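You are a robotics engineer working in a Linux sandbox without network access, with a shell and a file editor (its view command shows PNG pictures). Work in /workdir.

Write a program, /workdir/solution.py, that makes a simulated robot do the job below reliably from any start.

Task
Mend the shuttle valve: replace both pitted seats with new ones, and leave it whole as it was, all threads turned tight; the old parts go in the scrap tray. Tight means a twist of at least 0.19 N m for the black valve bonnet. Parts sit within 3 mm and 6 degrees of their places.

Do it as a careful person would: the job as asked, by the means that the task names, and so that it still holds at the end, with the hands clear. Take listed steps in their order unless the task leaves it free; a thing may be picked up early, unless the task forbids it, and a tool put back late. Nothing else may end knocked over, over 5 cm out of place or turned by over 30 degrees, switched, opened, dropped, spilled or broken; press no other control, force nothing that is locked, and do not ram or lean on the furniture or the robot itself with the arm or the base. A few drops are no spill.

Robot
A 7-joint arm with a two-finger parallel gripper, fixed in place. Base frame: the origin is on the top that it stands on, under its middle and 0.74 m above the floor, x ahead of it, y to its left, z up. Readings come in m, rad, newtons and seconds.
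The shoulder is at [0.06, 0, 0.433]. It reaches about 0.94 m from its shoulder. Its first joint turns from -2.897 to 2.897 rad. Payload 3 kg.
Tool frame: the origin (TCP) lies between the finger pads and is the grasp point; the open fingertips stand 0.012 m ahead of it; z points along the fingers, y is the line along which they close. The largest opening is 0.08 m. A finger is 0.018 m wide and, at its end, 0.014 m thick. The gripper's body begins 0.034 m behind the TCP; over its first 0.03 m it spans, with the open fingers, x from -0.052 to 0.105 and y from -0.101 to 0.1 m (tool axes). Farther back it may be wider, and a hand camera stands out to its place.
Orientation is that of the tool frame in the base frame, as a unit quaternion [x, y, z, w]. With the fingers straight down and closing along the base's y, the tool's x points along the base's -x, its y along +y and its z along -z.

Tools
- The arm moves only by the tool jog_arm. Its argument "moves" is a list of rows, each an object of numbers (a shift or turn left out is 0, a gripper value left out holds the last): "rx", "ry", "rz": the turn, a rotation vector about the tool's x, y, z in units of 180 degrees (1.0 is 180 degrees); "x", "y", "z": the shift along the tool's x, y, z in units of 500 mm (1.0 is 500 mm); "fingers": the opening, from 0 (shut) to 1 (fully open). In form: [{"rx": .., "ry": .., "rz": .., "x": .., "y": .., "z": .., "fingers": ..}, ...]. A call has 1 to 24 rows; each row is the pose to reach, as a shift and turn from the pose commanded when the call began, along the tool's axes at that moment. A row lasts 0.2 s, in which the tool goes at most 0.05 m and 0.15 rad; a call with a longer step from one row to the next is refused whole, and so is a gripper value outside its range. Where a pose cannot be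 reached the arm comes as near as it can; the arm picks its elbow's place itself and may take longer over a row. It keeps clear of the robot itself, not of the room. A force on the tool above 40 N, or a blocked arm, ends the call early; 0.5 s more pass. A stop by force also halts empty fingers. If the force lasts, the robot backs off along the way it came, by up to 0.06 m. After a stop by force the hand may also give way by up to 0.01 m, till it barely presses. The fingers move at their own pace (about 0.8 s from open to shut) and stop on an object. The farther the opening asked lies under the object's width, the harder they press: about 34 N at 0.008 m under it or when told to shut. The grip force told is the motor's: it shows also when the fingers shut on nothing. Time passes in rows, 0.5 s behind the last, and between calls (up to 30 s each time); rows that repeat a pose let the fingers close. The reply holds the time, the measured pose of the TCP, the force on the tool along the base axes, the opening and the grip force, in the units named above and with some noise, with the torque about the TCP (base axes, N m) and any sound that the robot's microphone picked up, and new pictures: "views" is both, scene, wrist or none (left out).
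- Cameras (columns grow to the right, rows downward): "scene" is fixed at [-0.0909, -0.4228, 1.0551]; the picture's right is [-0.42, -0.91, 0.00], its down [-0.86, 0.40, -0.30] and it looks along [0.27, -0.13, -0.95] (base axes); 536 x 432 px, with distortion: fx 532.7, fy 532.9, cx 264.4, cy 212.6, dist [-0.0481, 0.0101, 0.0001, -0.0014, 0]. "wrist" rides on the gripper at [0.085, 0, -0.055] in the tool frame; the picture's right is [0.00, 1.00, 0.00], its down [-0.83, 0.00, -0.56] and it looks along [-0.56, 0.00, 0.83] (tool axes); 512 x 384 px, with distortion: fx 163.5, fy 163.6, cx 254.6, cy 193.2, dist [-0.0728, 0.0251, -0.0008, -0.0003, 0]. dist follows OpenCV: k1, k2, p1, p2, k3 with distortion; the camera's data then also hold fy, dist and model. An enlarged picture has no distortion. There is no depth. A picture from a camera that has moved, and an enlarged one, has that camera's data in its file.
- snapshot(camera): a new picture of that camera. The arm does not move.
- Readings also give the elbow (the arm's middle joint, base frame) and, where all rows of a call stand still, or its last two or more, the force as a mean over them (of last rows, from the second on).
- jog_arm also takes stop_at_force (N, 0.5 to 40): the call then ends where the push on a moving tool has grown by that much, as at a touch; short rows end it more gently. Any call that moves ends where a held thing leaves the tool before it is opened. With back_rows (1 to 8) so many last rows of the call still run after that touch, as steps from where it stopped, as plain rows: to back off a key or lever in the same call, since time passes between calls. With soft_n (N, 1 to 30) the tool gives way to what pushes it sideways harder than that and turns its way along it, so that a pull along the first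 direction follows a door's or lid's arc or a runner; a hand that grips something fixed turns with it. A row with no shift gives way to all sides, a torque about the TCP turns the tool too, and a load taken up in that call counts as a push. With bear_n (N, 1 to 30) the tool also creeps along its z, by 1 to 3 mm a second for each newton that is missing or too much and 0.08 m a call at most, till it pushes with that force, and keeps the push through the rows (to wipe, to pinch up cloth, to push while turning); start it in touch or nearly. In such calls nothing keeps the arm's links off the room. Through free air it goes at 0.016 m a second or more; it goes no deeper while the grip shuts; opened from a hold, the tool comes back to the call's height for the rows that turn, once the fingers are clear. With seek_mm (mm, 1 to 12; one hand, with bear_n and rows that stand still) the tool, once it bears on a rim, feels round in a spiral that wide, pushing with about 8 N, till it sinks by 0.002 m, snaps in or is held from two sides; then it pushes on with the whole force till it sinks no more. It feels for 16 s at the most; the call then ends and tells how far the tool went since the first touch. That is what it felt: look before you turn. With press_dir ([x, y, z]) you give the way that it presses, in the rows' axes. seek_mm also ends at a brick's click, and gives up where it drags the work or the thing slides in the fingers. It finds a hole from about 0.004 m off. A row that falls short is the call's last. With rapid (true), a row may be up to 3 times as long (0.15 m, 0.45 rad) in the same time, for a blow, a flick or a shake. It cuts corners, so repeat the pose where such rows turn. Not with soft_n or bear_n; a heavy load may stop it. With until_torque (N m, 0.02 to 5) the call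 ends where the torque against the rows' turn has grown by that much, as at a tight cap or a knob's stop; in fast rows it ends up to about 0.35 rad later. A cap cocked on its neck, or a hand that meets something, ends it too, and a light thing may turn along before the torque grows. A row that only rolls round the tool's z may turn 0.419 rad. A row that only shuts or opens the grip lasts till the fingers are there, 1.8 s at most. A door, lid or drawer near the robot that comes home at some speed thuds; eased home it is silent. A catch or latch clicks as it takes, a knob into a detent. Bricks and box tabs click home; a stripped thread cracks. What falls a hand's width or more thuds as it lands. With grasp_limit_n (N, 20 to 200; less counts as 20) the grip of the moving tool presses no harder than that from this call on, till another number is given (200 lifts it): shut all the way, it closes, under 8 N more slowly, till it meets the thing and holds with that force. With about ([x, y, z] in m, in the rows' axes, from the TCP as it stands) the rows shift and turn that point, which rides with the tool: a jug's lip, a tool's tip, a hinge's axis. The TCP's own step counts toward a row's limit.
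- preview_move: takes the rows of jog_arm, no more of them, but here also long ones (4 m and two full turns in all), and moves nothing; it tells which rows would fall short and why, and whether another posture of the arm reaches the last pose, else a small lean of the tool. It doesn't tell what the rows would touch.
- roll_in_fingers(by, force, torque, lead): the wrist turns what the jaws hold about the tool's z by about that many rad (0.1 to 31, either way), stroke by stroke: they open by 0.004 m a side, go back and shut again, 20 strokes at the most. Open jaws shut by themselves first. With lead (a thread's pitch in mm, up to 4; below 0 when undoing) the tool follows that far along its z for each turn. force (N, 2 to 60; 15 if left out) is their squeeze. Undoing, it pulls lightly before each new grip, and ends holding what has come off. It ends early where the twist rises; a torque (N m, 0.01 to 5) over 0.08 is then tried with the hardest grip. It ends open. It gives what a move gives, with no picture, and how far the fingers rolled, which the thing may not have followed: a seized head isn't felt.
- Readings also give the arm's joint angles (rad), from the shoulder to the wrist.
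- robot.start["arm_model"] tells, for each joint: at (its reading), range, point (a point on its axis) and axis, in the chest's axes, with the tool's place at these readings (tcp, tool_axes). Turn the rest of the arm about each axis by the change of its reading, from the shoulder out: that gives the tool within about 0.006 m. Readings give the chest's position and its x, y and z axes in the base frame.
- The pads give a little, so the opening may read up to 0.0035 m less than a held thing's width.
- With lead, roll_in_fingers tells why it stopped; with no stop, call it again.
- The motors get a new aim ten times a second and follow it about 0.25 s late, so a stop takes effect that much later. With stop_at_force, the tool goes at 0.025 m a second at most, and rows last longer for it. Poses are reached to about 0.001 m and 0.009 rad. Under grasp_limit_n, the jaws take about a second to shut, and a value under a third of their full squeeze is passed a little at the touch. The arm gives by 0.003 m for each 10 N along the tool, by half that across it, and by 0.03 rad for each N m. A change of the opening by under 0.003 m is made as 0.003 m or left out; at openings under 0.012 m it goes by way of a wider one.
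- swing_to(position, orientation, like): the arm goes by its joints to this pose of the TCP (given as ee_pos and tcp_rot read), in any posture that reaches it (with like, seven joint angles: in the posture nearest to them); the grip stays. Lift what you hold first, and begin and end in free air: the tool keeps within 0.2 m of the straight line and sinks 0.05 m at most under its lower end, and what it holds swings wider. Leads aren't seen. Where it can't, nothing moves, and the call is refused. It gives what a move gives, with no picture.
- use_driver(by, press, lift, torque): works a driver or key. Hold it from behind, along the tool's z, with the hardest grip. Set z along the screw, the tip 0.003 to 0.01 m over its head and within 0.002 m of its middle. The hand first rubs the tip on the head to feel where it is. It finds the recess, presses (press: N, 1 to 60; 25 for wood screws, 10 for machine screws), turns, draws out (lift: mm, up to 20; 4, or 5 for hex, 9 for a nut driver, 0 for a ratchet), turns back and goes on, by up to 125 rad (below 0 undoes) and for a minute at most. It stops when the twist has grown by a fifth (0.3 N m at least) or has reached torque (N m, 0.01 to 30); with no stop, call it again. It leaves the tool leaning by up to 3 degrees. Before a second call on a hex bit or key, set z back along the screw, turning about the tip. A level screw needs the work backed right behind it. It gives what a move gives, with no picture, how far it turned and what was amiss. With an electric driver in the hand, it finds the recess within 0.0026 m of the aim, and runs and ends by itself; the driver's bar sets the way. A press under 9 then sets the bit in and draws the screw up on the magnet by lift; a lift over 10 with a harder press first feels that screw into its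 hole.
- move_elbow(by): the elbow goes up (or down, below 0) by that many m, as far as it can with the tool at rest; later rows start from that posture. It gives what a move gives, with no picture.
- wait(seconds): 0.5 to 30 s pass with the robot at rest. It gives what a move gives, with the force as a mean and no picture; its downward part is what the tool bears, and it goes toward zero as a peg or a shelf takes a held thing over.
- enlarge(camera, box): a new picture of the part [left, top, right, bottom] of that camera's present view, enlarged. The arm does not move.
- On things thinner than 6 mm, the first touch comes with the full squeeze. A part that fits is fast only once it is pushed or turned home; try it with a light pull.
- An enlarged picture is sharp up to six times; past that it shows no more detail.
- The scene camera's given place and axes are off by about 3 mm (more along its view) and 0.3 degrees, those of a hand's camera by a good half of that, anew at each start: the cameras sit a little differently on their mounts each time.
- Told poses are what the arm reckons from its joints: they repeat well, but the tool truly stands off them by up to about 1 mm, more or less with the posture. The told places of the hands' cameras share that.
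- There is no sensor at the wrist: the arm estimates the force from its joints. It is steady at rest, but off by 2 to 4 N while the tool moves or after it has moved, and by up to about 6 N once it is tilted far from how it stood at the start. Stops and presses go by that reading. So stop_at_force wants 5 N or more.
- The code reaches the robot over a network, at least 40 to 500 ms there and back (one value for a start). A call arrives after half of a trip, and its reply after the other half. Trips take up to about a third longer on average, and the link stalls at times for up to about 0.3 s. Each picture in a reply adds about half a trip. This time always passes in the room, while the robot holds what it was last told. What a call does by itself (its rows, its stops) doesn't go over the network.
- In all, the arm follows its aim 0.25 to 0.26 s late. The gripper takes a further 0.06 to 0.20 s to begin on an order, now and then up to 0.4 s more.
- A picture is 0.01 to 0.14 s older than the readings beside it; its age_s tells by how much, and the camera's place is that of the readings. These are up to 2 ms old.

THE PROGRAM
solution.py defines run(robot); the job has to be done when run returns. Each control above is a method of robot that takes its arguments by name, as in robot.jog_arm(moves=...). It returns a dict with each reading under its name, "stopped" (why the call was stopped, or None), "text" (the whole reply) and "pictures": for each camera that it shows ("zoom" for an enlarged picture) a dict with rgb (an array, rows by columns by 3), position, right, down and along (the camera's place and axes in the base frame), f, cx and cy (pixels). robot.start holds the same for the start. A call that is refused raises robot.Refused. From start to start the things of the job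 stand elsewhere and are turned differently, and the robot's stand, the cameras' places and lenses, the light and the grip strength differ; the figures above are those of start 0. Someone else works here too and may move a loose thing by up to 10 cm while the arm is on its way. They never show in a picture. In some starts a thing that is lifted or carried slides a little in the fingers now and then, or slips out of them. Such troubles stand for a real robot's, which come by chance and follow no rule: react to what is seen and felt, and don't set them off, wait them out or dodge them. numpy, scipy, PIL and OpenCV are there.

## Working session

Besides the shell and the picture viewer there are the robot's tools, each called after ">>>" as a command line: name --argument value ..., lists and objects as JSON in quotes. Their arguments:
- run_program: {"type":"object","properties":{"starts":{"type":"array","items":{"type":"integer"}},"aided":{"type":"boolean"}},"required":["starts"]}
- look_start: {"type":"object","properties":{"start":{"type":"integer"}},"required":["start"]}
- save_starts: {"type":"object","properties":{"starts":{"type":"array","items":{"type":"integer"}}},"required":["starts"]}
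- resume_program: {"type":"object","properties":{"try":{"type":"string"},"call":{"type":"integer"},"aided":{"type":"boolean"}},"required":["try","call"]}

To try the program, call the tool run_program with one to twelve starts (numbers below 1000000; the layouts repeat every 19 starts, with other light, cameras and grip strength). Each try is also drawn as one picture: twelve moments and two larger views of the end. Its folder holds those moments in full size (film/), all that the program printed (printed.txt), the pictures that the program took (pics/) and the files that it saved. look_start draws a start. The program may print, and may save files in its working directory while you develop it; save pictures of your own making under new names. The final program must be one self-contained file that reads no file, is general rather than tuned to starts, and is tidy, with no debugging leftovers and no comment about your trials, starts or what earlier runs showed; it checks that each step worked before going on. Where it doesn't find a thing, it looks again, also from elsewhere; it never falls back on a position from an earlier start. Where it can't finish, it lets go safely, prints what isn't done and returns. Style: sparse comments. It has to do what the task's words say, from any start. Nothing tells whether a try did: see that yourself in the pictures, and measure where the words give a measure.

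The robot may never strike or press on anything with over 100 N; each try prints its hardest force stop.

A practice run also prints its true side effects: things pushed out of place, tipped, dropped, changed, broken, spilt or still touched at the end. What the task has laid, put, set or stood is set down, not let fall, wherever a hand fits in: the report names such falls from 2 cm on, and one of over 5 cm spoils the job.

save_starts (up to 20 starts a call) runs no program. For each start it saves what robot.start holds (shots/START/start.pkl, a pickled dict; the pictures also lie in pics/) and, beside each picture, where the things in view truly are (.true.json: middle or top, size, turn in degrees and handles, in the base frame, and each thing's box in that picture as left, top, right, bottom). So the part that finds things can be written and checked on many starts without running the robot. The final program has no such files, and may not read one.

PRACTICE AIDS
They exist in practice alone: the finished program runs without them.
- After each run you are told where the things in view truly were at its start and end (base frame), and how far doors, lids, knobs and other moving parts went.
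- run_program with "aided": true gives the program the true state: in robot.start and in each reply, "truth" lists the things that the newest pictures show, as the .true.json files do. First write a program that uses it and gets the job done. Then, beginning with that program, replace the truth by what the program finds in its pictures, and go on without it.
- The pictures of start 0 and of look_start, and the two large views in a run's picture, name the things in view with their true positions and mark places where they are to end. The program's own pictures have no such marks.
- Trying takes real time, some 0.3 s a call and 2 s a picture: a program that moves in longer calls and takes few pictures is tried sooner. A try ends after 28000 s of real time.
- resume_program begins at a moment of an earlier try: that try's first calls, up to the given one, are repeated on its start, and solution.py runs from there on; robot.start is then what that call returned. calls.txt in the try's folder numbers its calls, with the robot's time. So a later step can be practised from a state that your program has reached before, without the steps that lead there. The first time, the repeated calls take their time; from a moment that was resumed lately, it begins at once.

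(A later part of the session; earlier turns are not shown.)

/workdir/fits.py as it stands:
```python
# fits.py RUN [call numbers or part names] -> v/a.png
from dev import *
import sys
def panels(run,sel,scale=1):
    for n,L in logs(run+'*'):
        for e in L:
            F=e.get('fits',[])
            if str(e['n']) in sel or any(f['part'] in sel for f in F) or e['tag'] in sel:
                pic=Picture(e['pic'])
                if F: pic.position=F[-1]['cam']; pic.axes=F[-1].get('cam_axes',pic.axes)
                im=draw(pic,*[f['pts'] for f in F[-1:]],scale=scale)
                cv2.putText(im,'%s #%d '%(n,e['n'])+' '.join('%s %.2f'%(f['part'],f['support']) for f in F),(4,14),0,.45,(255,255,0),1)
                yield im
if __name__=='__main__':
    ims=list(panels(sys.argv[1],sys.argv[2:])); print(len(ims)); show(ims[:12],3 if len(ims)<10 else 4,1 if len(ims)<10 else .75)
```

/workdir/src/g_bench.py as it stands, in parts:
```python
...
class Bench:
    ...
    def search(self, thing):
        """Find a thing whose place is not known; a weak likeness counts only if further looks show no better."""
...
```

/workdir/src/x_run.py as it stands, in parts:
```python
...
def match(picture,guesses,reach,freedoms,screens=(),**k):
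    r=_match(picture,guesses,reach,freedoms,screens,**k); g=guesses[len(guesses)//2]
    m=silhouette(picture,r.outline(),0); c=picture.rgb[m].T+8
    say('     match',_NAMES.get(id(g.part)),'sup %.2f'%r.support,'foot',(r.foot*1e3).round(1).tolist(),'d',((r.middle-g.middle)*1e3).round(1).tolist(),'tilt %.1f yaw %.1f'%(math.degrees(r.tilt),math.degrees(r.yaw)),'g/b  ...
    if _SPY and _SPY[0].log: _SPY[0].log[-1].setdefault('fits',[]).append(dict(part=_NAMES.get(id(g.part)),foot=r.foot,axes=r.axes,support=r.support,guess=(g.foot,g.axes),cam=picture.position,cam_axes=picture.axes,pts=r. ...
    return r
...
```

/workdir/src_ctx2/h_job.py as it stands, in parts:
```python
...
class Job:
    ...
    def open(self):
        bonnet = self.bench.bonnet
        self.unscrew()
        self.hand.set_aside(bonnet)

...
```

```bash
cd /workdir && cat src/x_inject.py src/x_run.py src/x_dbg.py; W=170 ./tr.sh 028_start49 325 400 | head -90
```

```text
import zlib
_PLAN={}
_VICTIMS=[('bonnet',1),('bonnet',2),('shuttle',1),('shuttle',2)]
_carry=Hand.carry
def _drop(self,tilt):
    arm=self.arm; rng=_PLAN['rng']; a=rng.uniform(0,6.28)
    for k in range(8):
        ax=Rotation.from_rotvec(tilt*rot_z(a+k*.8)[:,0]).as_matrix()@arm.aim_axes
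        q=arm.kin.inverse(arm.aim,ax,arm.joints[6],arm.joints)
        if q is not None and arm.kin.margin(q)>.1 and arm.distances([q],arm.shape()).min()>.01: break
    else: ax=arm.aim_axes
    old=arm.aim_axes; arm.glide(arm.aim,ax); load,arm.load=arm.load,None
    arm.fingers(min(arm.gap+.02,.08)); arm.glide(arm.aim,old); arm.fingers(0.0); arm.load=load
    print('INJECT',self.holding.name,(arm.position*1e3).round().tolist(),'#',_SPY[0].n); arm.check_load()
def carry(self,point,stance):
    rng=_PLAN['rng']; name=self.holding.name; key=(name,1+(_PLAN['job'].task.startswith('fitting')))
    if key in _PLAN['drops']:
        _PLAN['drops'].remove(key); share=rng.choice([0.0,rng.uniform(.2,.8),rng.uniform(.2,.8),1.0])
        arm=self.arm; a=arm.aim; b=above(self.hand_place(point,stance.axes),point[2]); p=a+share*(b-a)
        if share==1: _carry(self,point,stance)
        elif share:
            w=arm.stances(lambda axes:[p],arm.shape(),leans=(0,.3))
            if w: arm.travel(p,w[0][1])
        _drop(self,rng.uniform(.25,.5)+.2*(name=='bonnet'))
    _carry(self,point,stance)
Hand.carry=carry
_init=Job.__init__
def init(self,robot):
    _init(self,robot); rng=np.random.default_rng(zlib.crc32(np.ascontiguousarray(robot.start['pictures']['scene']['rgb']).tobytes()))
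    _PLAN.update(rng=rng,job=self,drops=[('bonnet',int(rng.integers(1,3))),[('shuttle',1),('shuttle',2),('old upper seat',1),('old lower seat',1),('new lower seat',2),('new upper seat',2)][rng.integers(6)]])
Job.__init__=init
_NAMES={id(v):k for k,v in list(globals().items()) if isinstance(v,Part)}
_match=match; _SPY=[]
def match(picture,guesses,reach,freedoms,screens=(),**k):
    r=_match(picture,guesses,reach,freedoms,screens,**k); g=guesses[len(guesses)//2]
    m=silhouette(picture,r.outline(),0); c=picture.rgb[m].T+8
    say('     match',_NAMES.get(id(g.part)),'sup %.2f'%r.support,'foot',(r.foot*1e3).round(1).tolist(),'d',((r.middle-g.middle)*1e3).round(1).tolist(),'tilt %.1f yaw %.1f'%(math.degrees(r.tilt),math.degrees(r.yaw)),'g/b %.2f'%(np.median(c[1]/c[2]) if m.any() else 0),'ANY' if len(guesses)>30 else '')
    if _SPY and _SPY[0].log: _SPY[0].log[-1].setdefault('fits',[]).append(dict(part=_NAMES.get(id(g.part)),foot=r.foot,axes=r.axes,support=r.support,guess=(g.foot,g.axes),cam=picture.position,cam_axes=picture.axes,pts=r.edges(picture,screens).points,screens=[(_NAMES.get(id(s.part)),s.foot,s.axes) for s in screens],n=len(guesses),reach=reach))
    return r
def _wrap(cls,name,loud=False):
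    f=getattr(cls,name)
    def g(self,*a,**k):
        say('==',name,*[getattr(x,'name','') for x in a])
        try:
            r=f(self,*a,**k)
            if name in('is_bare','calibrate'): say('   ->',r)
            if name=='search' and _SPY[0].last['time_s']>100: p=r; print('found',a[0].name,(p.middle*1e3).round().tolist(),'tilt',round(math.degrees(p.tilt)),'#',_SPY[0].n)
            return r
        except Trouble as e:
            if not getattr(e,'told',0): say('!!',name,e); print('!!',name,*[getattr(x,'name','') for x in a][:1],e,'#',_SPY[0].n); e.told=1
            raise
    setattr(cls,name,g)
for _n in 'pick insert let_go lower discard set_aside withdraw'.split(): _wrap(Hand,_n)
for _n in 'reach unscrew screw_down'.split(): _wrap(Spanner,_n)
for _n in 'survey search inspect doubt find_fixture is_bare'.split(): _wrap(Bench,_n)
_wrap(Eyes,'calibrate')
_fl=fit_leaflet
def fit_leaflet(v,g):
    r=_fl(v,g); say('   leaflet %.2f'%r[0],r[1].round(3),round(math.degrees(r[2]))); return r
_run=run
def run(robot):
    robot=Spy(robot); _SPY[:]=[robot]
    try: _run(robot)
    finally: robot.save()
import pickle
_LOG=open('trace.txt','w')
def say(*a): print(*a,file=_LOG,flush=True)
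class Spy:
    def __init__(s, robot):
        s._r = robot; s.start = robot.start; s.Refused = robot.Refused; s.log = []; s.tag=''; s.last=robot.start; s.n=0
        s.things = robot.start.get('truth')
    def __getattr__(s, name):
        def f(**kw):
            try: r = getattr(s._r, name)(**kw)
            except s.Refused as e:
                say('   REFUSED', name, e); raise
            s.n+=1
            if r.get('truth') is not None and r.get('pictures'): s.things = r['truth']
            if 'ee_pos' in r:
                s.last=r
                extra=[l[:110] for l in r['text'].split('\n') if not l.startswith(('time_s','ee_pos','tcp_rot','force:','moment:','finger_gap','grasp_force','joint angles','elbow','chest','joints allow','mean','stopped','stops so far'))]
                say('  #%d'%s.n,name[:5],'t',r['time_s'],r['ee_pos'],'F',r['force'],'Mz',r['moment'][2],'g',r['finger_gap'],'q',np.round(r['joint angles'],2).tolist(),(r['stopped'] or '')[:60],extra or '')
            for k,p in (r.get('pictures') or {}).items():
                p=dict(p); p['rgb']=cv2.imencode('.png',p['rgb'])[1]
                s.log.append(dict(n=s.n,tag=s.tag,cam=kw.get('camera',k),zoom=k=='zoom',pic=p,truth=r.get('truth'),reading={a:s.last[a] for a in('ee_pos','tcp_rot','finger_gap','joint angles','time_s')}))
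            return r
        return f
    def save(s): pickle.dump(s.log,open('log.pkl','wb'))
 #325 jog_a [0.1453,0.3102,0.2187] F [1.3,1.1,-0.7] g 0.0  
!! insert a part slipped out of the fingers
== withdraw
== doubt 
 #326 jog_a [0.1453,0.3102,0.2186] F [1.2,1.1,-0.6] g 0.0798  
== search bonnet
 #327 swing [0.2405,0.3447,0.3212] F [-0.2,-0.3,-0.2] g 0.0798  
 #328 swing [0.1664,0.3856,0.3404] F [-1.0,-3.9,-0.2] g 0.0798  
 #329 wait [0.1664,0.3856,0.3403] F [-0.9,-3.9,-0.3] g 0.0798  
 match BONNET sup 0.61 foot [-27.6,379.0,18.2] d [-6.6,-43.0,-2.1] tilt 90.4 yaw -121.8 g/b 0.94 ANY
 match BONNET sup 0.58 foot [-27.6,379.0,18.2] d [-0.9,0.0,-1.9] tilt 90.4 yaw -121.8 g/b 0.94 
== inspect bonnet 
 #332 swing [0.1031,0.4051,0.2117] F [0.4,-1.7,-1.2] g 0.0798  
 #333 swing [-0.0516,0.3385,0.1305] F [1.3,0.3,0.3] g 0.0798  
 #334 wait [-0.0513,0.3387,0.1303] F [1.4,1.0,0.1] g 0.0798  
 match BONNET sup 0.56 foot [-27.4,378.9,18.9] d [-0.7,-0.1,-1.8] tilt 90.8 yaw -121.8 g/b 0.95 ANY
 match BONNET sup 0.56 foot [-27.5,379.0,18.8] d [-0.6,0.6,-1.4] tilt 90.9 yaw -121.8 g/b 0.95 
== inspect new upper seat 
 #336 swing [0.0965,0.3588,0.1925] F [0.7,0.6,0.0] g 0.0798  
 #337 swing [0.1462,0.3104,0.1952] F [1.1,0.2,0.6] g 0.0798  
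 #338 wait [0.1463,0.3105,0.1953] F [1.1,0.1,0.7] g 0.0798  
 match SEAT sup 0.86 foot [145.2,310.3,92.7] d [-1.4,0.3,-3.7] tilt 0.4 yaw -0.1 g/b 1.01 ANY
 match SEAT sup 0.85 foot [145.2,310.4,92.7] d [0.0,0.0,0.1] tilt 0.0 yaw -0.1 g/b 1.01 
== pick bonnet 
 #340 jog_a [0.1464,0.3106,0.1953] F [0.4,-0.6,0.2] g 0.0618  
 #341 swing [0.1059,0.3502,0.1811] F [0.4,-0.9,-0.7] g 0.0618  
 #342 swing [-0.0517,0.339,0.1302] F [-0.6,-1.5,-0.5] g 0.0618  
 #343 wait [-0.0515,0.3389,0.1301] F [-0.4,-1.5,-0.5] g 0.0618  
 match BONNET sup 0.69 foot [-26.7,378.6,17.7] d [-0.1,0.3,-2.4] tilt 90.8 yaw -122.4 g/b 0.95 
 #345 jog_a [-0.0504,0.3407,0.0705] F [-0.2,-1.8,-0.9] g 0.0618  
 match BONNET sup 0.55 foot [-26.4,379.4,18.9] d [-0.4,-0.6,-1.6] tilt 91.2 yaw -122.2 g/b 0.95 
 #347 jog_a [-0.0505,0.3409,0.0609] F [0.3,-1.3,1.6] g 0.0618  
 #348 jog_a [-0.0503,0.3416,0.0198] F [-1.5,-0.6,0.8] g 0.0618  
 #349 jog_a [-0.0504,0.3416,0.0199] F [-1.4,-0.8,0.9] g 0.0338  
 #350 jog_a [-0.0497,0.3412,0.0344] F [-0.8,-1.3,-3.8] g 0.0338  
 #351 jog_a [-0.0503,0.3418,0.1301] F [-0.6,-1.4,-3.1] g 0.0338  
== set_aside bonnet
 #352 swing [0.0069,0.4296,0.2504] F [0.2,1.0,-3.0] g 0.0338  
 #353 swing [0.01,0.4001,0.1307] F [2.2,0.3,-2.8] g 0.0338  
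 #354 wait [0.0101,0.4001,0.1308] F [2.1,0.1,-2.8] g 0.0338  
 match BONNET sup 0.61 foot [32.3,361.7,130.6] d [-1.0,1.6,5.6] tilt 89.8 yaw 120.1 g/b 0.97 
 match BONNET sup 0.85 foot [32.0,362.1,130.4] d [-0.0,0.5,-1.5] tilt 91.4 yaw 119.8 g/b 0.97 
== is_bare 
 -> True
== lower   
 #357 jog_a [0.0114,0.3972,0.0402] F [-0.1,0.8,-3.2] g 0.0338  
 #358 jog_a [0.0108,0.3974,0.0235] F [0.6,0.5,-2.7] g 0.0338  
 #359 jog_a [0.0109,0.3975,0.0216] F [0.9,0.9,-2.6] g 0.0338  
== let_go bonnet 
 #360 jog_a [0.0109,0.3979,0.0213] F [0.4,1.4,0.5] g 0.0478  
 #361 jog_a [0.0113,0.3975,0.0752] F [-0.2,0.7,-1.1] g 0.0478  
 match BONNET sup 0.66 foot [32.9,358.9,17.7] d [-0.1,-0.7,-2.7] tilt 90.6 yaw 119.6 g/b 0.96 
 #363 jog_a [0.0109,0.3975,0.1505] F [0.4,1.1,-0.1] g 0.0478  
== pick bonnet 
 #364 jog_a [0.0111,0.3976,0.1502] F [0.2,0.8,0.1] g 0.0618  
 #365 swing [0.0148,0.368,0.2705] F [0.8,2.2,0.0] g 0.0618  
 #366 swing [0.0001,0.4177,0.1298] F [0.2,-4.5,-1.6] g 0.0618  
 #367 wait [-0.0008,0.4179,0.1296] F [-0.3,-5.4,0.3] g 0.0618  
 match BONNET sup 0.61 foot [33.4,357.5,18.0] d [-0.6,0.8,-2.1] tilt 90.6 yaw 119.5 g/b 0.95 
 #369 jog_a [-0.001,0.4186,0.0703] F [-0.9,-4.0,-0.7] g 0.0618  
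 match BONNET sup 0.60 foot [33.5,358.1,19.4] d [0.1,0.6,-1.1] tilt 91.1 yaw 119.5 g/b 0.95 
 #371 jog_a [-0.0011,0.4191,0.0602] F [-0.1,-3.8,0.5] g 0.0618  
 #372 jog_a [-0.0012,0.4188,0.0191] F [-1.5,-3.9,-1.0] g 0.0618  
 #373 jog_a [-0.0012,0.4188,0.0192] F [-1.2,-4.1,-0.7] g 0.041  
 #374 jog_a [-0.0008,0.4193,0.0336] F [0.8,-4.4,-5.5] g 0.041  
 #375 jog_a [-0.0009,0.4191,0.1296] F [-0.6,-5.6,-4.4] g 0.041  
== insert bonnet 
 #376 swing [0.1462,0.3108,0.3397] F [-2.1,-1.7,-4.3] g 0.041  
 #377 swing [0.1459,0.3113,0.2206] F [-2.2,-2.5,-2.7] g 0.041  
 #378 wait [0.1459,0.3112,0.2207] F [-2.3,-3.0,-3.0] g 0.041  
 #379 jog_a [0.1465,0.3102,0.2143] F [-2.7,-2.1,-2.9] g 0.041  
 match BONNET sup 0.51 foot [144.4,309.2,143.9] d [-1.2,-0.7,4.5] tilt 0.7 yaw -70.3 g/b 0.96 
 match BONNET sup 0.55 foot [144.0,309.0,143.8] d [0.0,-0.0,-0.1] tilt 1.3 yaw -70.3 g/b 0.96 
 match NECK sup 0.63 foot [146.3,310.0,54.0] d [0.6,-0.5,0.2] tilt 0.0 yaw -90.1 g/b 1.00 
== lower  
 #382 jog_a [0.1481,0.3111,0.1925] F [-1.7,-1.3,-3.9] g 0.041  
 #383 jog_a [0.1488,0.3112,0.1455] F [-2.6,-2.5,-2.6] g 0.041  
 #384 jog_a [0.1487,0.3113,0.1361] F [-2.6,-1.3,0.6] g 0.041  
 #385 jog_a [0.1485,0.3112,0.1361] F [-2.9,-1.2,-3.5] g 0.041 stopped in row 4: the force on the tool changed by as much a 
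 #386 wait [0.1485,0.3113,0.1362] F [-2.9,-1.2,-3.6] g 0.041  
== let_go bonnet 
 #387 jog_a [0.1486,0.3113,0.1363] F [-3.3,-0.6,-1.4] g 0.0511  
 #388 jog_a [0.1492,0.3108,0.1879] F [-1.4,-3.1,-0.6] g 0.0511  
 match BONNET sup 0.34 foot [154.3,311.2,60.2] d [8.0,1.3,0.2] tilt 0.0 yaw -64.3 g/b 0.97 
 #390 jog_a [0.1487,0.31,0.2429] F [-2.1,-1.1,-0.9] g 0.0511  
 #391 jog_a [0.1487,0.3103,0.2428] F [-2.2,-1.3,-0.9] g 0.08  
== search bonnet
 #392 swing [0.1671,0.3857,0.3403] F [-0.4,-3.8,-0.5] g 0.08  
 #393 wait [0.167,0.3856,0.3402] F [-0.3,-3.7,-0.6] g 0.08  
 match BONNET sup 0.26 foot [107.7,358.6,16.0] d [3.0,43.2,-1.1] tilt 86.5 yaw -0.9 g/b 1.00 ANY
```

```bash
cd /workdir && export OMP_NUM_THREADS=1 OPENBLAS_NUM_THREADS=1 && cat f2.py && python f2.py 028_start49:380,381,389,370 && sed -n 374,392p runs/028_start49*/calls.txt | cut -c1-200
```

```text
import sys; sys.path.insert(0,'.')
from fits import *
ims=[]
for a in sys.argv[1:]:
    r,c=a.split(':'); ims+=list(panels(r,c.split(',')))
show(ims,3 if len(ims)<10 else 4,1 if len(ims)<10 else .75)
374 788.9 s jog_arm
375 791.5 s jog_arm
376 796.9 s swing_to
377 798.5 s swing_to
378 800.0 s wait
379 801.1 s jog_arm
380 801.5 s enlarge
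381 803.0 s enlarge
382 804.6 s jog_arm
383 810.3 s jog_arm
384 812.2 s jog_arm
385 814.0 s jog_arm
386 815.5 s wait
387 816.8 s jog_arm
388 818.7 s jog_arm
389 819.1 s enlarge
390 821.6 s jog_arm
391 823.0 s jog_arm
392 828.0 s swing_to
```

View /workdir/v/a.png

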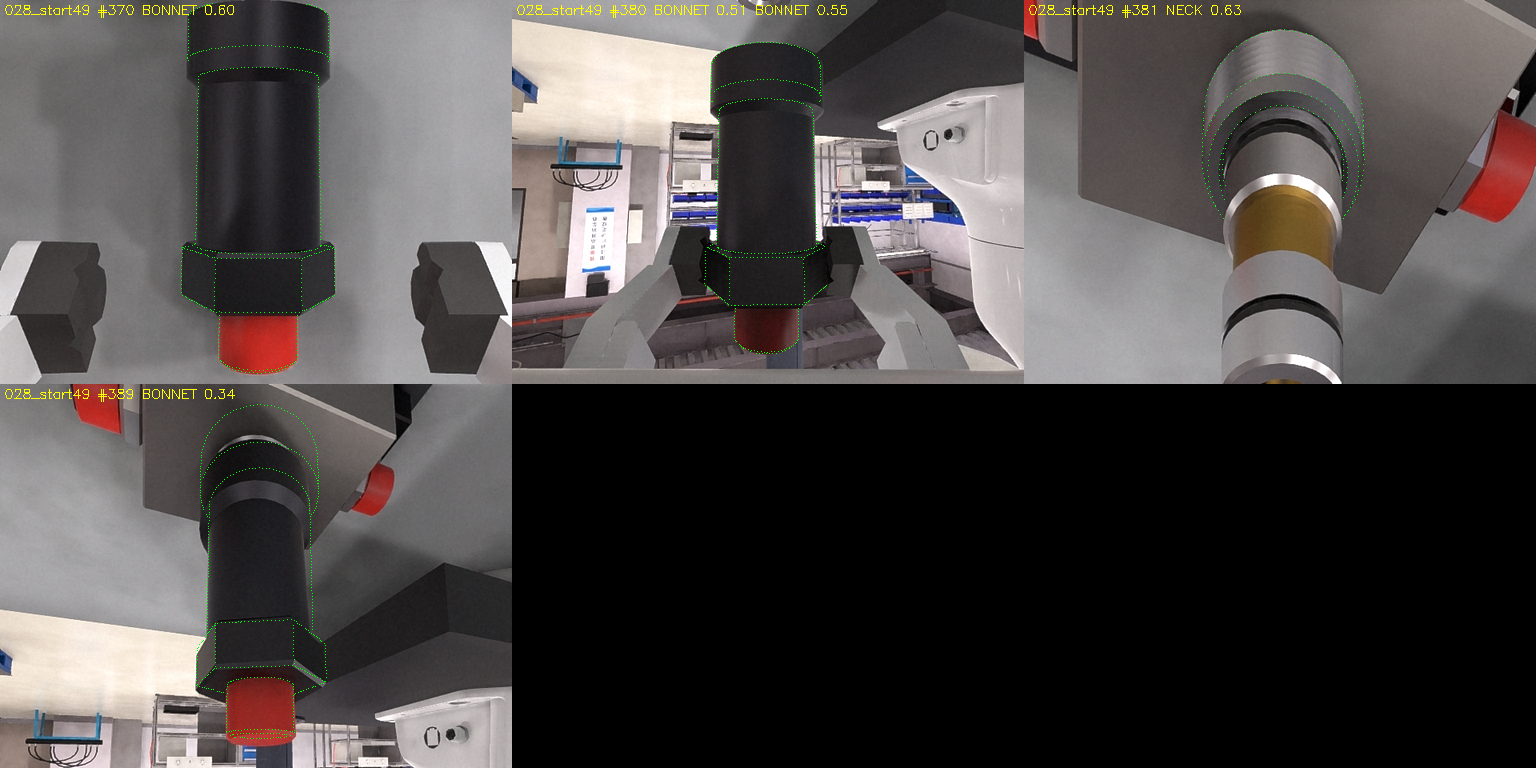

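```bash
cd /workdir && cat src/c_arm.py
```

```text
class Stance:
    """A way to hold the hand over a place: its yaw, lean and last joint."""

    def __init__(self, yaw, lean, q7):
        self.yaw, self.lean, self.q7 = yaw, lean, q7
        self.axes = tool_axes(yaw, lean)

    def turned(self, angle):
        return Stance(self.yaw + angle, self.lean, self.q7 - angle)


class Arm:
    """Moves the hand, and keeps it and the arm off the known obstacles."""

    def __init__(self, robot):
        self.robot = robot
        self.reading = robot.start
        self.kin = Kinematics(robot.start)
        self.aim, self.aim_axes = self.position, self.axes
        self.opening = self.width = self.gap
        self.load = None
        self.room = {
            "bench": Solid.level(0.0),
            "stand": Solid.box((0, 0), 0.0, (-0.2, 0.152), (-0.138, 0.223), 0.1),
            "mast": Solid.post((-0.16, 0.17), 0.035, 2.0),
        }

    @property
    def position(self):
        return np.array(self.reading["ee_pos"], float)

    @property
    def axes(self):
        return Rotation.from_quat(self.reading["tcp_rot"]).as_matrix()

    @property
    def yaw(self):
        return math.atan2(*self.axes[1::-1, 0])

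    @property
    def joints(self):
        return np.array(self.reading["joint angles"], float)

    @property
    def gap(self):
        return self.reading["finger_gap"]

    @property
    def held(self):
        """The load's pose in the room."""
        return self.load.moved(self.position, self.axes)

    def hold(self, pose):
        self.load = pose.moved(-self.position).moved(0.0, self.axes.T)

    def grips(self, width):
        self.width = width
        return -0.004 < self.gap - width < 0.0075

    def call(self, tool, **arguments):
        self.reading = getattr(self.robot, tool)(**arguments)
        return self.reading

    def check_load(self):
        if self.load is None:
            return
        if self.reading["stopped"]:
            self.call("wait", seconds=0.5)
        if not self.grips(self.width):
            where, self.load = self.held.middle, None
            raise Lost(where)

    def shape(self):
        if self.load is None:
            return hand_shape(self.opening)
        outline = self.load.outline()
        return np.vstack([hand_shape(self.gap), np.c_[outline, np.zeros(len(outline))]])

    def distances(self, postures, shape, ignore=()):
        """The free distance, by posture, point of the shape or the forearm, and obstacle."""
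        places, frames = self.kin.forward(np.asarray(postures))
        hand = places[7][:, None] + shape[:, :3] @ frames[6].transpose(0, 2, 1)
        elbow, wrist, across = places[3], places[5], frames[4][..., 1]
        links = [elbow + t * (wrist - elbow) + s * across for t in (0, 0.3, 0.55, 0.8, 1) for s in (-0.05, 0, 0.05)]
        points = np.concatenate([hand, np.stack(links, 1)], 1)
        radii = np.r_[shape[:, 3], np.full(len(links), 0.068)]
        solids = [solid for name, solid in self.room.items() if name not in ignore]
        return np.stack([solid.distance(points) - radii for solid in solids], -1)

    def strain(self, postures, shape, ignore):
        """How awkward these postures are; infinite where they touch something."""
        free = self.distances(postures, shape, ignore).min(0)
        swivel = self.kin.swivel(postures[0])
        if free.min() <= 0 or swivel > 0.6:
            return math.inf
        comfort = np.where(shape[:, 3] < 0.002, 0.008, 0.035)
        comfort = np.r_[comfort, np.full(len(free) - len(shape), 0.035)]
        tight = max(1 - (free[:, 1:].min(1) / comfort).min(), 0)
        limits = max(1 - self.kin.margin(postures).min() / 0.2, 0)
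        stretched = max(0.9 - postures[:, 3].min(), 0)
        wound = max(np.abs(postures[:, 6] + 0.8).max() - 1.5, 0)
        return 8 * tight ** 2 + 5 * limits ** 2 + 20 * stretched + 2 * wound ** 2 + 4 * swivel

    def stances(self, points, shape, yaws=YAWS, leans=(0.0,), ignore=(), turns=(0.0,)):
        """Cost and stance, best first, of the ways to reach all points(axes), also when turned."""
        found = []
        for lean, swivels in itertools.product(leans, ((0.0,), (-0.25, 0.25, -0.5, 0.5), (-0.75, 0.75))):
            price = 20 * abs(lean - leans[0])
            if found and min(cost for cost, _ in found) < price + 1:
                continue
            for yaw, swivel in itertools.product(yaws, swivels):
                places = points(tool_axes(yaw, lean))
                stance = Stance(yaw, lean, wrap(self.kin.azimuth(places[0]) - yaw + math.pi + swivel + 0.8) - 0.8)
                postures = []
                for place, turned in itertools.product(places, map(stance.turned, turns)):
                    postures.append(self.kin.inverse(place, turned.axes, turned.q7, postures[-1] if postures else None))
                    if postures[-1] is None:
                        break
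                else:
                    cost = price + self.strain(np.array(postures), shape, ignore) + 0.1 * abs(stance.q7 - self.joints[6])
                    found += [(cost, stance)] if cost < math.inf else []
        return sorted(found, key=lambda item: item[0])

    def stance(self, points, shape, **options):
        found = self.stances(points, shape, **options)
        if not found:
            raise Trouble("the hand cannot get there")
        return found[0][1]

    def ladder(self, posture):
        """Like postures, each with the hand higher, up to a plain one over the same part of the bench."""
        rungs = [posture]
        while True:
            places, frames = self.kin.forward(rungs[-1])
            outward = unit(flat(places[7] - self.kin.shoulder))
            options = [self.kin.inverse(places[7] + 0.06 * UP + shift * outward, frames[6], rungs[-1][6] + roll, rungs[-1])
                       for shift in (0, 0.03, -0.03) for roll in span(0.9, 0.3)]
            options = [q for q in options if q is not None and self.kin.margin(q) > 0.1]
            if places[7][2] > 0.36 or not options:
                return rungs + [np.array([self.kin.azimuth(places[7]), 0.05, 0, 1.75, 0, 1.34, rungs[-1][6]])]
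            rungs.append(min(options, key=lambda q: np.abs(q - rungs[-1]).sum() + 8 * self.kin.swivel(q)))

    def route(self, goal):
        """The postures of the shortest way to the goal by straight joint moves, clear of the room."""
        start, shape = self.joints, self.shape()
        ends = self.distances([start, goal], shape).min((0, 1))

        def clear(a, b, room):
            wanted = np.minimum(ends - 0.005, room)
            wanted[0] = min(ends[0] - 0.02, CARRY_HEIGHT - 0.01)
            path = np.linspace(a, b, 3 + int(np.abs(b - a).max() / 0.04))
            return (self.distances(path, shape).min((0, 1)) >= wanted).all()

        def length(way):
            return (1 + np.abs(np.diff(way, axis=0)).max(1)).sum()

        for room in (0.035, 0.02, 0.01):
            ways = [[start]]
            for node in [goal] if clear(start, goal, room) else self.ladder(start)[1:] + self.ladder(goal)[::-1]:
                longer = sorted(([*way, node] for way in ways), key=length)
                ways += itertools.islice((way for way in longer if clear(*way[-2:], room)), 1)
            if ways[-1][-1] is goal:
                legs = zip(ways[-1], ways[-1][1:])
                return np.vstack([np.linspace(a, b, 2 + int(np.abs(b - a)[:6].max() / 1.1))[1:] for a, b in legs])
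        raise Trouble("there is no clear way for the arm")

    def travel(self, position, stance):
        goal = self.kin.inverse(position, stance.axes, stance.q7)
        if goal is None:
            raise Trouble("the place is out of reach")
        route = self.route(goal)
        for _ in range(16):
            posture, *route = route
            if not route:
                self.swing(position, stance.axes, goal)
                self.call("wait", seconds=0.5)
                return self.check_load()
            places, frames = self.kin.forward(posture)
            self.swing(places[7], frames[6], posture)
            if np.abs(self.joints - posture).max() > 0.25:
                route = self.route(goal)
        raise Trouble("the arm does not find its way")

    def swing(self, position, axes, posture):
        """Go by the joints; where that is refused, lead the hand along the same way."""
        try:
            self.call("swing_to", position=position.tolist(), like=posture.tolist(),
                      orientation=Rotation.from_matrix(axes).as_quat().tolist())
        except self.robot.Refused:
            count = 3 + int(np.abs(posture - self.joints) @ (25, 25, 15, 15, 9, 9, 9))
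            places, frames = self.kin.forward(np.linspace(self.joints, posture, count)[1:-1])
            if not self.follow([*zip(places[7], frames[6]), (position, axes)]):
                raise Trouble("the hand has met something") from None
            return
        arrived = not self.reading["stopped"] and np.linalg.norm(self.position - position) < 0.005
        self.aim, self.aim_axes = (position, axes) if arrived else (self.position, self.axes)
        self.check_load()
        if not arrived:
            raise Trouble("the arm was held up on its way")

    def play(self, path, **options):
        """Run rows of (position, axes, opening); tells whether they ran without a stop."""
        rows = []
        for position, axes, opening in path:
            shift = self.aim_axes.T @ (position - self.aim) / 0.5
            spin = Rotation.from_matrix(self.aim_axes.T @ axes).as_rotvec() / math.pi
            values = np.round(np.r_[shift, spin, opening / FULL_OPEN], 7).tolist()
            rows.append(dict(zip(("x", "y", "z", "rx", "ry", "rz", "fingers"), values)))
        origin, way = self.aim, unit(path[-1][0] - self.aim)
        reading = self.call("jog_arm", moves=rows, **options)
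        stop, short = reading["stopped"], "out of reach" in reading["text"]
        self.aim, self.aim_axes, self.opening = path[-1]
        if stop and "row's line" in stop:
            self.aim = origin + way * (way @ (self.position - origin))
        elif stop or short:
            self.aim, self.aim_axes = self.position, self.axes
        self.check_load()
        if short:
            raise Trouble("the arm cannot follow")
        return not stop

    def follow(self, poses, **options):
        path = [(*pose, self.opening) for pose in poses]
        return all(self.play(path[i:i + 24], **options) for i in range(0, len(path), 24))

    def move(self, position, axes=None, step=0.025, **options):
        """Go straight to a pose; tells whether it got there without a stop."""
        shift = position - self.aim
        spin = Rotation.from_matrix((self.aim_axes if axes is None else axes) @ self.aim_axes.T).as_rotvec()
        count = math.ceil(max(np.linalg.norm(shift) / step, np.linalg.norm(spin) / 0.14) - 1e-6)
        return self.follow([(self.aim + s * shift, Rotation.from_rotvec(s * spin).as_matrix() @ self.aim_axes)
                            for s in np.linspace(0, 1, count + 1)[1:]], **options)

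    def glide(self, position, axes=None, **options):
        if not self.move(position, axes, **options):
            raise Trouble("the hand has met something")

    def feel(self, position, force=6, **options):
        """Creep to a place; tells whether it was reached. A stop counts only if it comes again at once."""
        while not self.move(position, stop_at_force=force, **options):
            stopped_at = self.position
            self.glide(self.aim - 0.003 * unit(position - self.aim))
            if self.move(position, step=0.002, stop_at_force=force):
                return True
            if np.linalg.norm(self.position - stopped_at) < 0.002:
                return False
        return True

    def seek(self):
        """Bear down lightly and feel round till the load sinks into its hole."""
        down = (-UP @ self.aim_axes).tolist()
        self.play([(self.aim, self.aim_axes, self.opening)] * 2, bear_n=8, seek_mm=2, press_dir=down)
        self.aim, self.aim_axes = self.position, self.axes

    def fingers(self, opening, **options):
        if options or opening != self.opening:
            self.play([(self.aim, self.aim_axes, opening)], **options)
```

```bash
cd /workdir && sed -n 60,263p src/d_pic.py
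```

```text
    def __init__(self, picture, points, tangents, least=12):
        seen = picture.inside(picture.project(points), 3)
        self.picture, self.points, self.tangents = picture, points[seen], tangents[seen]
        self.count = max(len(self.points), least)

    def normals(self):
        along = unit(self.picture.project(self.points + 1e-4 * self.tangents) - self.picture.project(self.points))
        return along[:, ::-1] * (1, -1)

    def scores(self, edge_map, shifts):
        """The share of the model that lies on edges, for each shift."""
        if len(self.points) < 12:
            return np.zeros(len(shifts))
        strength = edge_strength(edge_map, self.picture.project(self.points + shifts[:, None]), self.normals())
        return (strength / (strength + 0.08)).sum(1) / self.count

    def offsets(self, edge_map, reach):
        """The distance to the nearest edge along each normal, and that edge's weight."""
        steps = np.arange(-reach - 0.5, reach + 0.75, 0.5)
        normals = self.normals()[:, None]
        strength = edge_strength(edge_map, self.picture.project(self.points)[:, None] + steps[:, None] * normals, normals)
        before, middle, after = strength[:, :-2], strength[:, 1:-1], strength[:, 2:]
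        peaks = np.where((middle > before) & (middle >= after), middle, 0)
        best = (peaks * np.exp(-(steps[1:-1] / reach) ** 2)).argmax(1)
        a, b, c, peak = (m[np.arange(len(best)), best] for m in (before, middle, after, peaks))
        fine = np.clip(0.5 * (a - c) / np.minimum(a - 2 * b + c, -1e-9), -1, 1)
        return steps[1:-1][best] + 0.5 * fine, peak ** 2 / (peak ** 2 + 0.06 ** 2)

    def refine(self, pivot, freedoms, rounds=8):
        """Settle on the picture's edges; each freedom is the likely shift and turn (6 numbers).

        Gives the shift of the pivot, the turn about it and the share of the model that is seen.
        """
        freedoms = np.array(freedoms, float)
        amounts, start, tangents = np.zeros(len(freedoms)), self.points, self.tangents
        if len(start) < 12:
            return np.zeros(3), np.eye(3), 0.0
        edge_map = self.picture.edge_map(1.2)
        for reach in np.linspace(5, 2, rounds):
            offsets, weights = self.offsets(edge_map, reach)
            weights = weights / (1 + (offsets / (0.4 * reach)) ** 2) ** 2
            drift = freedoms[:, None, :3] + np.cross(freedoms[:, None, 3:], self.points - pivot)
            moved = self.picture.project(self.points + 0.01 * drift) - self.picture.project(self.points)
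            slope = (100 * moved * self.normals()).sum(-1)
            weighted = slope * weights * 40 / len(weights)
            amounts += np.linalg.solve(weighted @ slope.T + np.eye(len(amounts)), weighted @ offsets - amounts)
            shift, spin = np.split(amounts @ freedoms, 2)
            turn = Rotation.from_rotvec(spin).as_matrix()
            self.points, self.tangents = (start - pivot) @ turn.T + pivot + shift, tangents @ turn.T
        offsets, weights = self.offsets(edge_map, 2)
        return shift, turn, weights[np.abs(offsets) < 1.3].sum() / self.count


def shifting(*vectors):
    return [np.r_[v, 0, 0, 0] for v in vectors]


def turning(*vectors):
    return [np.r_[0, 0, 0, v] for v in vectors]


def segments(pairs, spacing=0.001):
    points, tangents = [], []
    for a, b in np.array(pairs, float):
        count = max(2, int(np.linalg.norm(b - a) / spacing))
        points.append(a + (np.arange(count)[:, None] + 0.5) / count * (b - a))
        tangents.append(np.tile(unit(b - a), (count, 1)))
    return np.vstack(points), np.vstack(tangents)


class Part:
    """A shape in mm: round profiles of (radius, height) pairs from its foot up, and upright prisms."""

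    def __init__(self, outer=(), inner=(), bands=(), prisms=(), enough=0.4):
        self.outer, self.inner, bands = (np.array(p, float).reshape(-1, 2) / 1000 for p in (outer, inner, bands))
        self.circles = np.vstack([self.outer, self.inner, bands])
        self.prisms = [(np.array(corners, float) / 1000, low / 1000, high / 1000) for corners, low, high in prisms]
        self.lines = [line for corners, low, high in self.prisms for a, b in zip(corners, np.roll(corners, -1, 0))
                      for line in ((flat(a, low), flat(b, low)), (flat(a, high), flat(b, high)), (flat(a, low), flat(a, high)))]
        self.hull = np.vstack([ring(r, z, 12) for r, z in self.outer] + self.lines)
        self.radius, self.height = np.linalg.norm(self.hull[:, :2], axis=1).max(), self.hull[:, 2].max()
        self.size, self.enough = max(self.radius, self.height / 2.2), enough

    def covers(self, points, skin=1e-4):
        radius, z = np.linalg.norm(points[..., :2], axis=-1), points[..., 2]
        solid = np.zeros(z.shape, bool)
        if len(self.outer):
            solid = (radius < np.interp(z, *self.outer.T[::-1], 0, 0) - skin) & (z < self.height - skin)
        for corners, low, high in self.prisms:
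            inward = unit(np.roll(corners, -1, 0) - corners)[:, ::-1] * (-1, 1)
            depth = (points[..., :2] @ inward.T - (corners * inward).sum(1)).min(-1)
            solid |= (depth > skin) & (z > low + skin) & (z < high - skin)
        if len(self.inner):
            solid &= radius > np.interp(z, *self.inner.T[::-1], 0) + skin
        return solid


class Pose:
    """Where a part is: the middle of its foot and its axes, with the share of its edges that was seen."""

    def __init__(self, part, foot, axes=np.eye(3), support=0.0):
        self.part, self.foot, self.axes, self.support = part, np.array(foot, float), axes, support
        self.axis = axes[:, 2]
        self.middle, self.top = self.at(part.height / 2), self.at(part.height)
        self.tilt = math.acos(np.clip(self.axis[2], -1, 1))
        self.askew, self.lying = self.tilt > 0.1, self.tilt > 0.75
        self.yaw = math.atan2(*axes[1::-1, 2 if self.askew else 0])

    def at(self, height):
        return self.foot + height * self.axis

    def world(self, points):
        return np.asarray(points) @ self.axes.T + self.foot

    def local(self, points):
        return (points - self.foot) @ self.axes

    def moved(self, shift, turn=np.eye(3), pivot=0.0):
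        return Pose(self.part, turn @ (self.foot - pivot) + pivot + shift, turn @ self.axes, self.support)

    def turned(self, angle):
        return self.moved(0.0, rot_z(angle), self.middle)

    def flipped(self):
        return Pose(self.part, self.top, self.axes * (-1, 1, -1), self.support)

    def outline(self):
        return self.world(self.part.hull)

    @property
    def base(self):
        """The point under the middle that is level with the lowest edge."""
        return flat(self.middle, self.outline()[:, 2].min())

    @property
    def sure(self):
        return self.support > self.part.enough - 0.07 * self.askew

    @property
    def peak(self):
        return self.outline()[:, 2].max()

    def edges(self, picture, screens=(), spacing=0.001):
        """The rims, flanks and ridges that the camera sees past the part itself and the screens."""
        part, lines = self.part, list(self.part.lines)
        x, y, _ = self.local(picture.position)
        for (r0, z0), (r1, z1) in zip(part.outer, part.outer[1:]):
            for side in (-1, 1) if r0 == r1 and math.hypot(x, y) > 1.2 * r0 else ():
                spoke = rot_z(math.atan2(y, x) + side * math.acos(r0 / math.hypot(x, y)))[:, 0] * r0
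                lines.append((flat(spoke, z0), flat(spoke, z1)))
        pieces = [segments(lines, spacing)] if lines else []
        for radius, z in part.circles:
            rim = ring(radius, z, max(12, int(math.tau * radius / spacing)))
            pieces.append((rim, unit(np.cross(UP, rim))))
        points, tangents = (np.vstack(column) for column in zip(*pieces))
        points, tangents = self.world(points), tangents @ self.axes.T
        facing = np.flatnonzero(unscreened(picture, points, [self]))
        _, distinct = np.unique(picture.project(points[facing]) // 2.5 @ (1, 1e4), return_index=True)
        points, tangents = points[facing[distinct]], tangents[facing[distinct]]
        seen = unscreened(picture, points, screens)
        return Edges(picture, points[seen], tangents[seen], len(points) / 2)


def resting(part, point, yaw=0.0, tilt=0.0):
    """The part on a level face, its middle over that point of the face."""
    pose = Pose(part, np.zeros(3), rot_z(yaw) @ rot_y(tilt) @ rot_z(math.pi / 2 * (tilt > 0)))
    return pose.moved(point - pose.base)


def unscreened(picture, points, screens):
    sights = picture.position - points
    depths = np.geomspace(0.0005, np.linalg.norm(sights, axis=1).min(), 70)
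    return ~buried(points[:, None] + unit(sights)[:, None] * depths[:, None], screens).any(1)


def buried(points, poses, skin=1e-4):
    inside = np.zeros(points.shape[:-1], bool)
    for pose in poses:
        inside |= pose.part.covers(pose.local(points), skin)
    return inside


def match(picture, guesses, reach, freedoms, screens=(), ways=np.eye(3)[:2], keep=3, taken=None):
    """The pose that fits best: each guess is shifted along the ways, not into taken places, and the best settle."""
    pixel = 1 / picture.scale(guesses[0].middle)
    step = max(2 * pixel, 0.0005, np.max(reach) / 16)
    spacing = max(3 * pixel, 0.001, guesses[0].part.radius / 25)
    shifts = grid(*[span(r, step) for r in np.broadcast_to(reach, len(ways))]) @ np.array(ways)
    edge_map, ranked = picture.edge_map(max(0.6 * step / pixel, 1.2)), []
    for guess in guesses:
        scores = guess.edges(picture, screens, 1.5 * spacing).scores(edge_map, shifts)
        if taken:
            scores[taken(guess.middle + shifts)] = 0
        ranked.append((scores.max(), guess.moved(shifts[scores.argmax()])))
    settled = []
    for _, pose in sorted(ranked, key=lambda item: -item[0])[:keep]:
        shift, turn, pose.support = pose.edges(picture, screens, spacing).refine(pose.middle, freedoms)
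        settled.append(pose.moved(shift, turn, pose.middle))
    return max(settled, key=lambda pose: pose.support)


ON_LEVEL = shifting(*np.diag([0.003, 0.003, 0.0005])) + turning(0.05 * UP)

ANY_WAY = shifting(*np.eye(3) * 0.004) + turning(*np.eye(3) * 0.1)
```

```bash
cd /workdir && cat > ins.py <<'E'
import sys,re,glob,collections
R=collections.defaultdict(list)
for d in sorted(sum([glob.glob(f'runs/{r}_*') for r in sys.argv[1:]],[])):
    name=None
    for l in open(d+'/trace.txt'):
        m=re.match(r'\s+#(\d+) \S+ t \S+ \[([^]]*)\] F \[([^]]*)\]',l)
        if m:
            p=[float(x) for x in m[2].split(',')]; n=m[1]
            if name and low:
                seq.append(('S' if 'stopped' in l else '')+('K' if 'first touch' in l or 'felt' in l else '')+'%.1f'%(foot+(p[2]-z0)*1e3))
        if l.startswith('== insert'): name=l[10:].strip(); low=False; k=0
        elif name and 'match' in l and not low:
            k+=1
            if k%3==2: foot=float(re.search(r'foot \[([^]]*)\]',l)[1].split(',')[2]); z0=p[2]
        elif name and l.startswith('== lower'): low=True; seq=[]
        elif name and l.startswith('== let_go'):
            R[name].append((d[5:],seq[1:])); name=None
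        elif l.startswith('!!'): name=None
for k,v in R.items():
    print(k); print('  ',' | '.join(' '.join(s) for d,s in v))
E
python ins.py 020 021 024 025 026 027 028 | cut -c1-1500
```

```text
shuttle
   -37.4 -39.7 | 16.9 14.7 | -36.5 -39.3 | 17.0 14.3 | -38.1 -41.3 | 16.8 14.3 | -37.9 -40.3 | 18.3 15.5 | -37.0 -39.3 | 17.9 15.4 | -38.5 -41.3 | 18.6 16.6 | -37.6 -40.3 | 17.9 15.4 | -38.2 -40.8 | 17.6 15.0 | -38.6 -41.2 | 18.1 14.9 | -39.0 -41.2 | 18.0 15.3 | 8.0 5.3 | 69.7 67.3 | 7.0 4.5 | 69.8 67.5 | 6.5 S5.0 5.0 | 68.9 S66.9 66.9 | 6.7 4.3 | 69.8 66.8 | 7.5 5.2 | 69.0 66.6 | 7.8 5.6 | 69.1 66.5 | 7.6 5.1 | 69.6 66.9 | S13.4 13.3 16.2 8.5 5.7 | 69.2 67.0 | 7.5 4.6 | 69.8 67.4 | 6.8 4.2 | 69.2 66.8 | 68.9 S68.7 68.6 | 7.2 5.0 | 69.6 67.1 | 7.8 5.1 | 7.2 4.7 | 69.9 67.7 | 7.5 5.0 | 69.5 S66.9 66.9 | 70.0 68.5 | 7.4 5.2 | 69.3 66.7 | 8.0 4.9 | 69.0 67.9 | 7.3 4.5 | 6.6 S4.5 4.5 | 8.1 5.5 | 69.7 66.9
new lower seat
   18.0 15.6 | S21.0 22.2 24.3 18.8 16.3 | 18.8 15.9 | 18.2 15.4 | 19.2 16.7 | 18.5 16.2 | S21.9 21.9 24.9 17.9 S15.7 15.7 | 18.7 15.5 | 18.0 15.3 | 18.2 16.0 | S64.8 64.8 67.8 S64.9 64.9 SK58.0 58.0 | S63.9 63.9 67.0 S63.6 63.6 SK58.0 58.0 | 60.4 S58.2 58.2 | 60.9 57.2 | 60.6 57.8 | 59.8 58.2 | 60.4 57.7 | 61.2 58.3 | 61.3 58.2 | 60.8 58.4 | 59.7 57.3 | 60.2 58.0 | 60.9 57.8 | 60.0 57.9 | 61.9 58.2 | S63.6 63.6 66.7 S63.5 63.5 SK57.8 57.7 | S62.9 63.4 66.2 61.9 59.1 | 60.0 58.0 | 60.0 57.5 | 61.4 58.8 | S64.4 64.5 66.8 60.2 S57.7 57.7
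new upper seat
   26.1 23.7 | 26.0 23.4 | 26.3 23.9 | 24.7 22.6 | 26.4 24.1 | 26.9 24.4 | 26.5 23.9 | 40.1 37.4 | 26.6 24.3 | 27.1 24.6 | 95.4 93.2 | 95.8 93.4 | 95.1 S92.6 92.7 | 95.1 92.7 | 95.5 93.2 | 95.5 93.2 | 95.4 92.9 | 94.8 S93.5 93.5 | 96.2 93.5 | 95.8 93.2 | 95.3 93.2 | 94.9 92.9 | 95.3 S92.7 92.7 | 95.3 93.1 | 95.5 93.1 | 95.7 93.1 | 95.5 92.9 | 94.5 92.8
bonnet
   -14.9 -29.1 S-31.0 -31.0 | -14.5 -26.7 S-30.2 -30.2 | -14.2 -28.1 S-30.2 -30.2 | -16.4 -28.5 S-31.0 -31.0 | -13.9 -27.1 S-30.1 -30.1 | -15.3 -29.0 S-31.2 -31.2 | -15.7 -28.6 S-31.4 -31.4 | -14.7 -28.7 S-31.0 -31.0 | -15.4 -28.9 S-31.0 -31.0 | 77.0 65.0 62.0 | 76.2 64.0 61.9 | 76.9 65.1 61.7 | 76.2 64.1 61.8 | 76.9 64.4 62.1 | 76.1 64.5 61.1 | 76.1 64.7 62.2 | 76.3 64.3 61.6 | 76.4 64.5 61.8 | 75.9 64.8 S61.7 61.7 | 75.6 63.9 61.0 | 76.6 65.6 62.2 | 75.1 65.6 S65.9 65.9 | 76.9 65.1 62.4 | 75.0 65.6 S65.6 65.7
```

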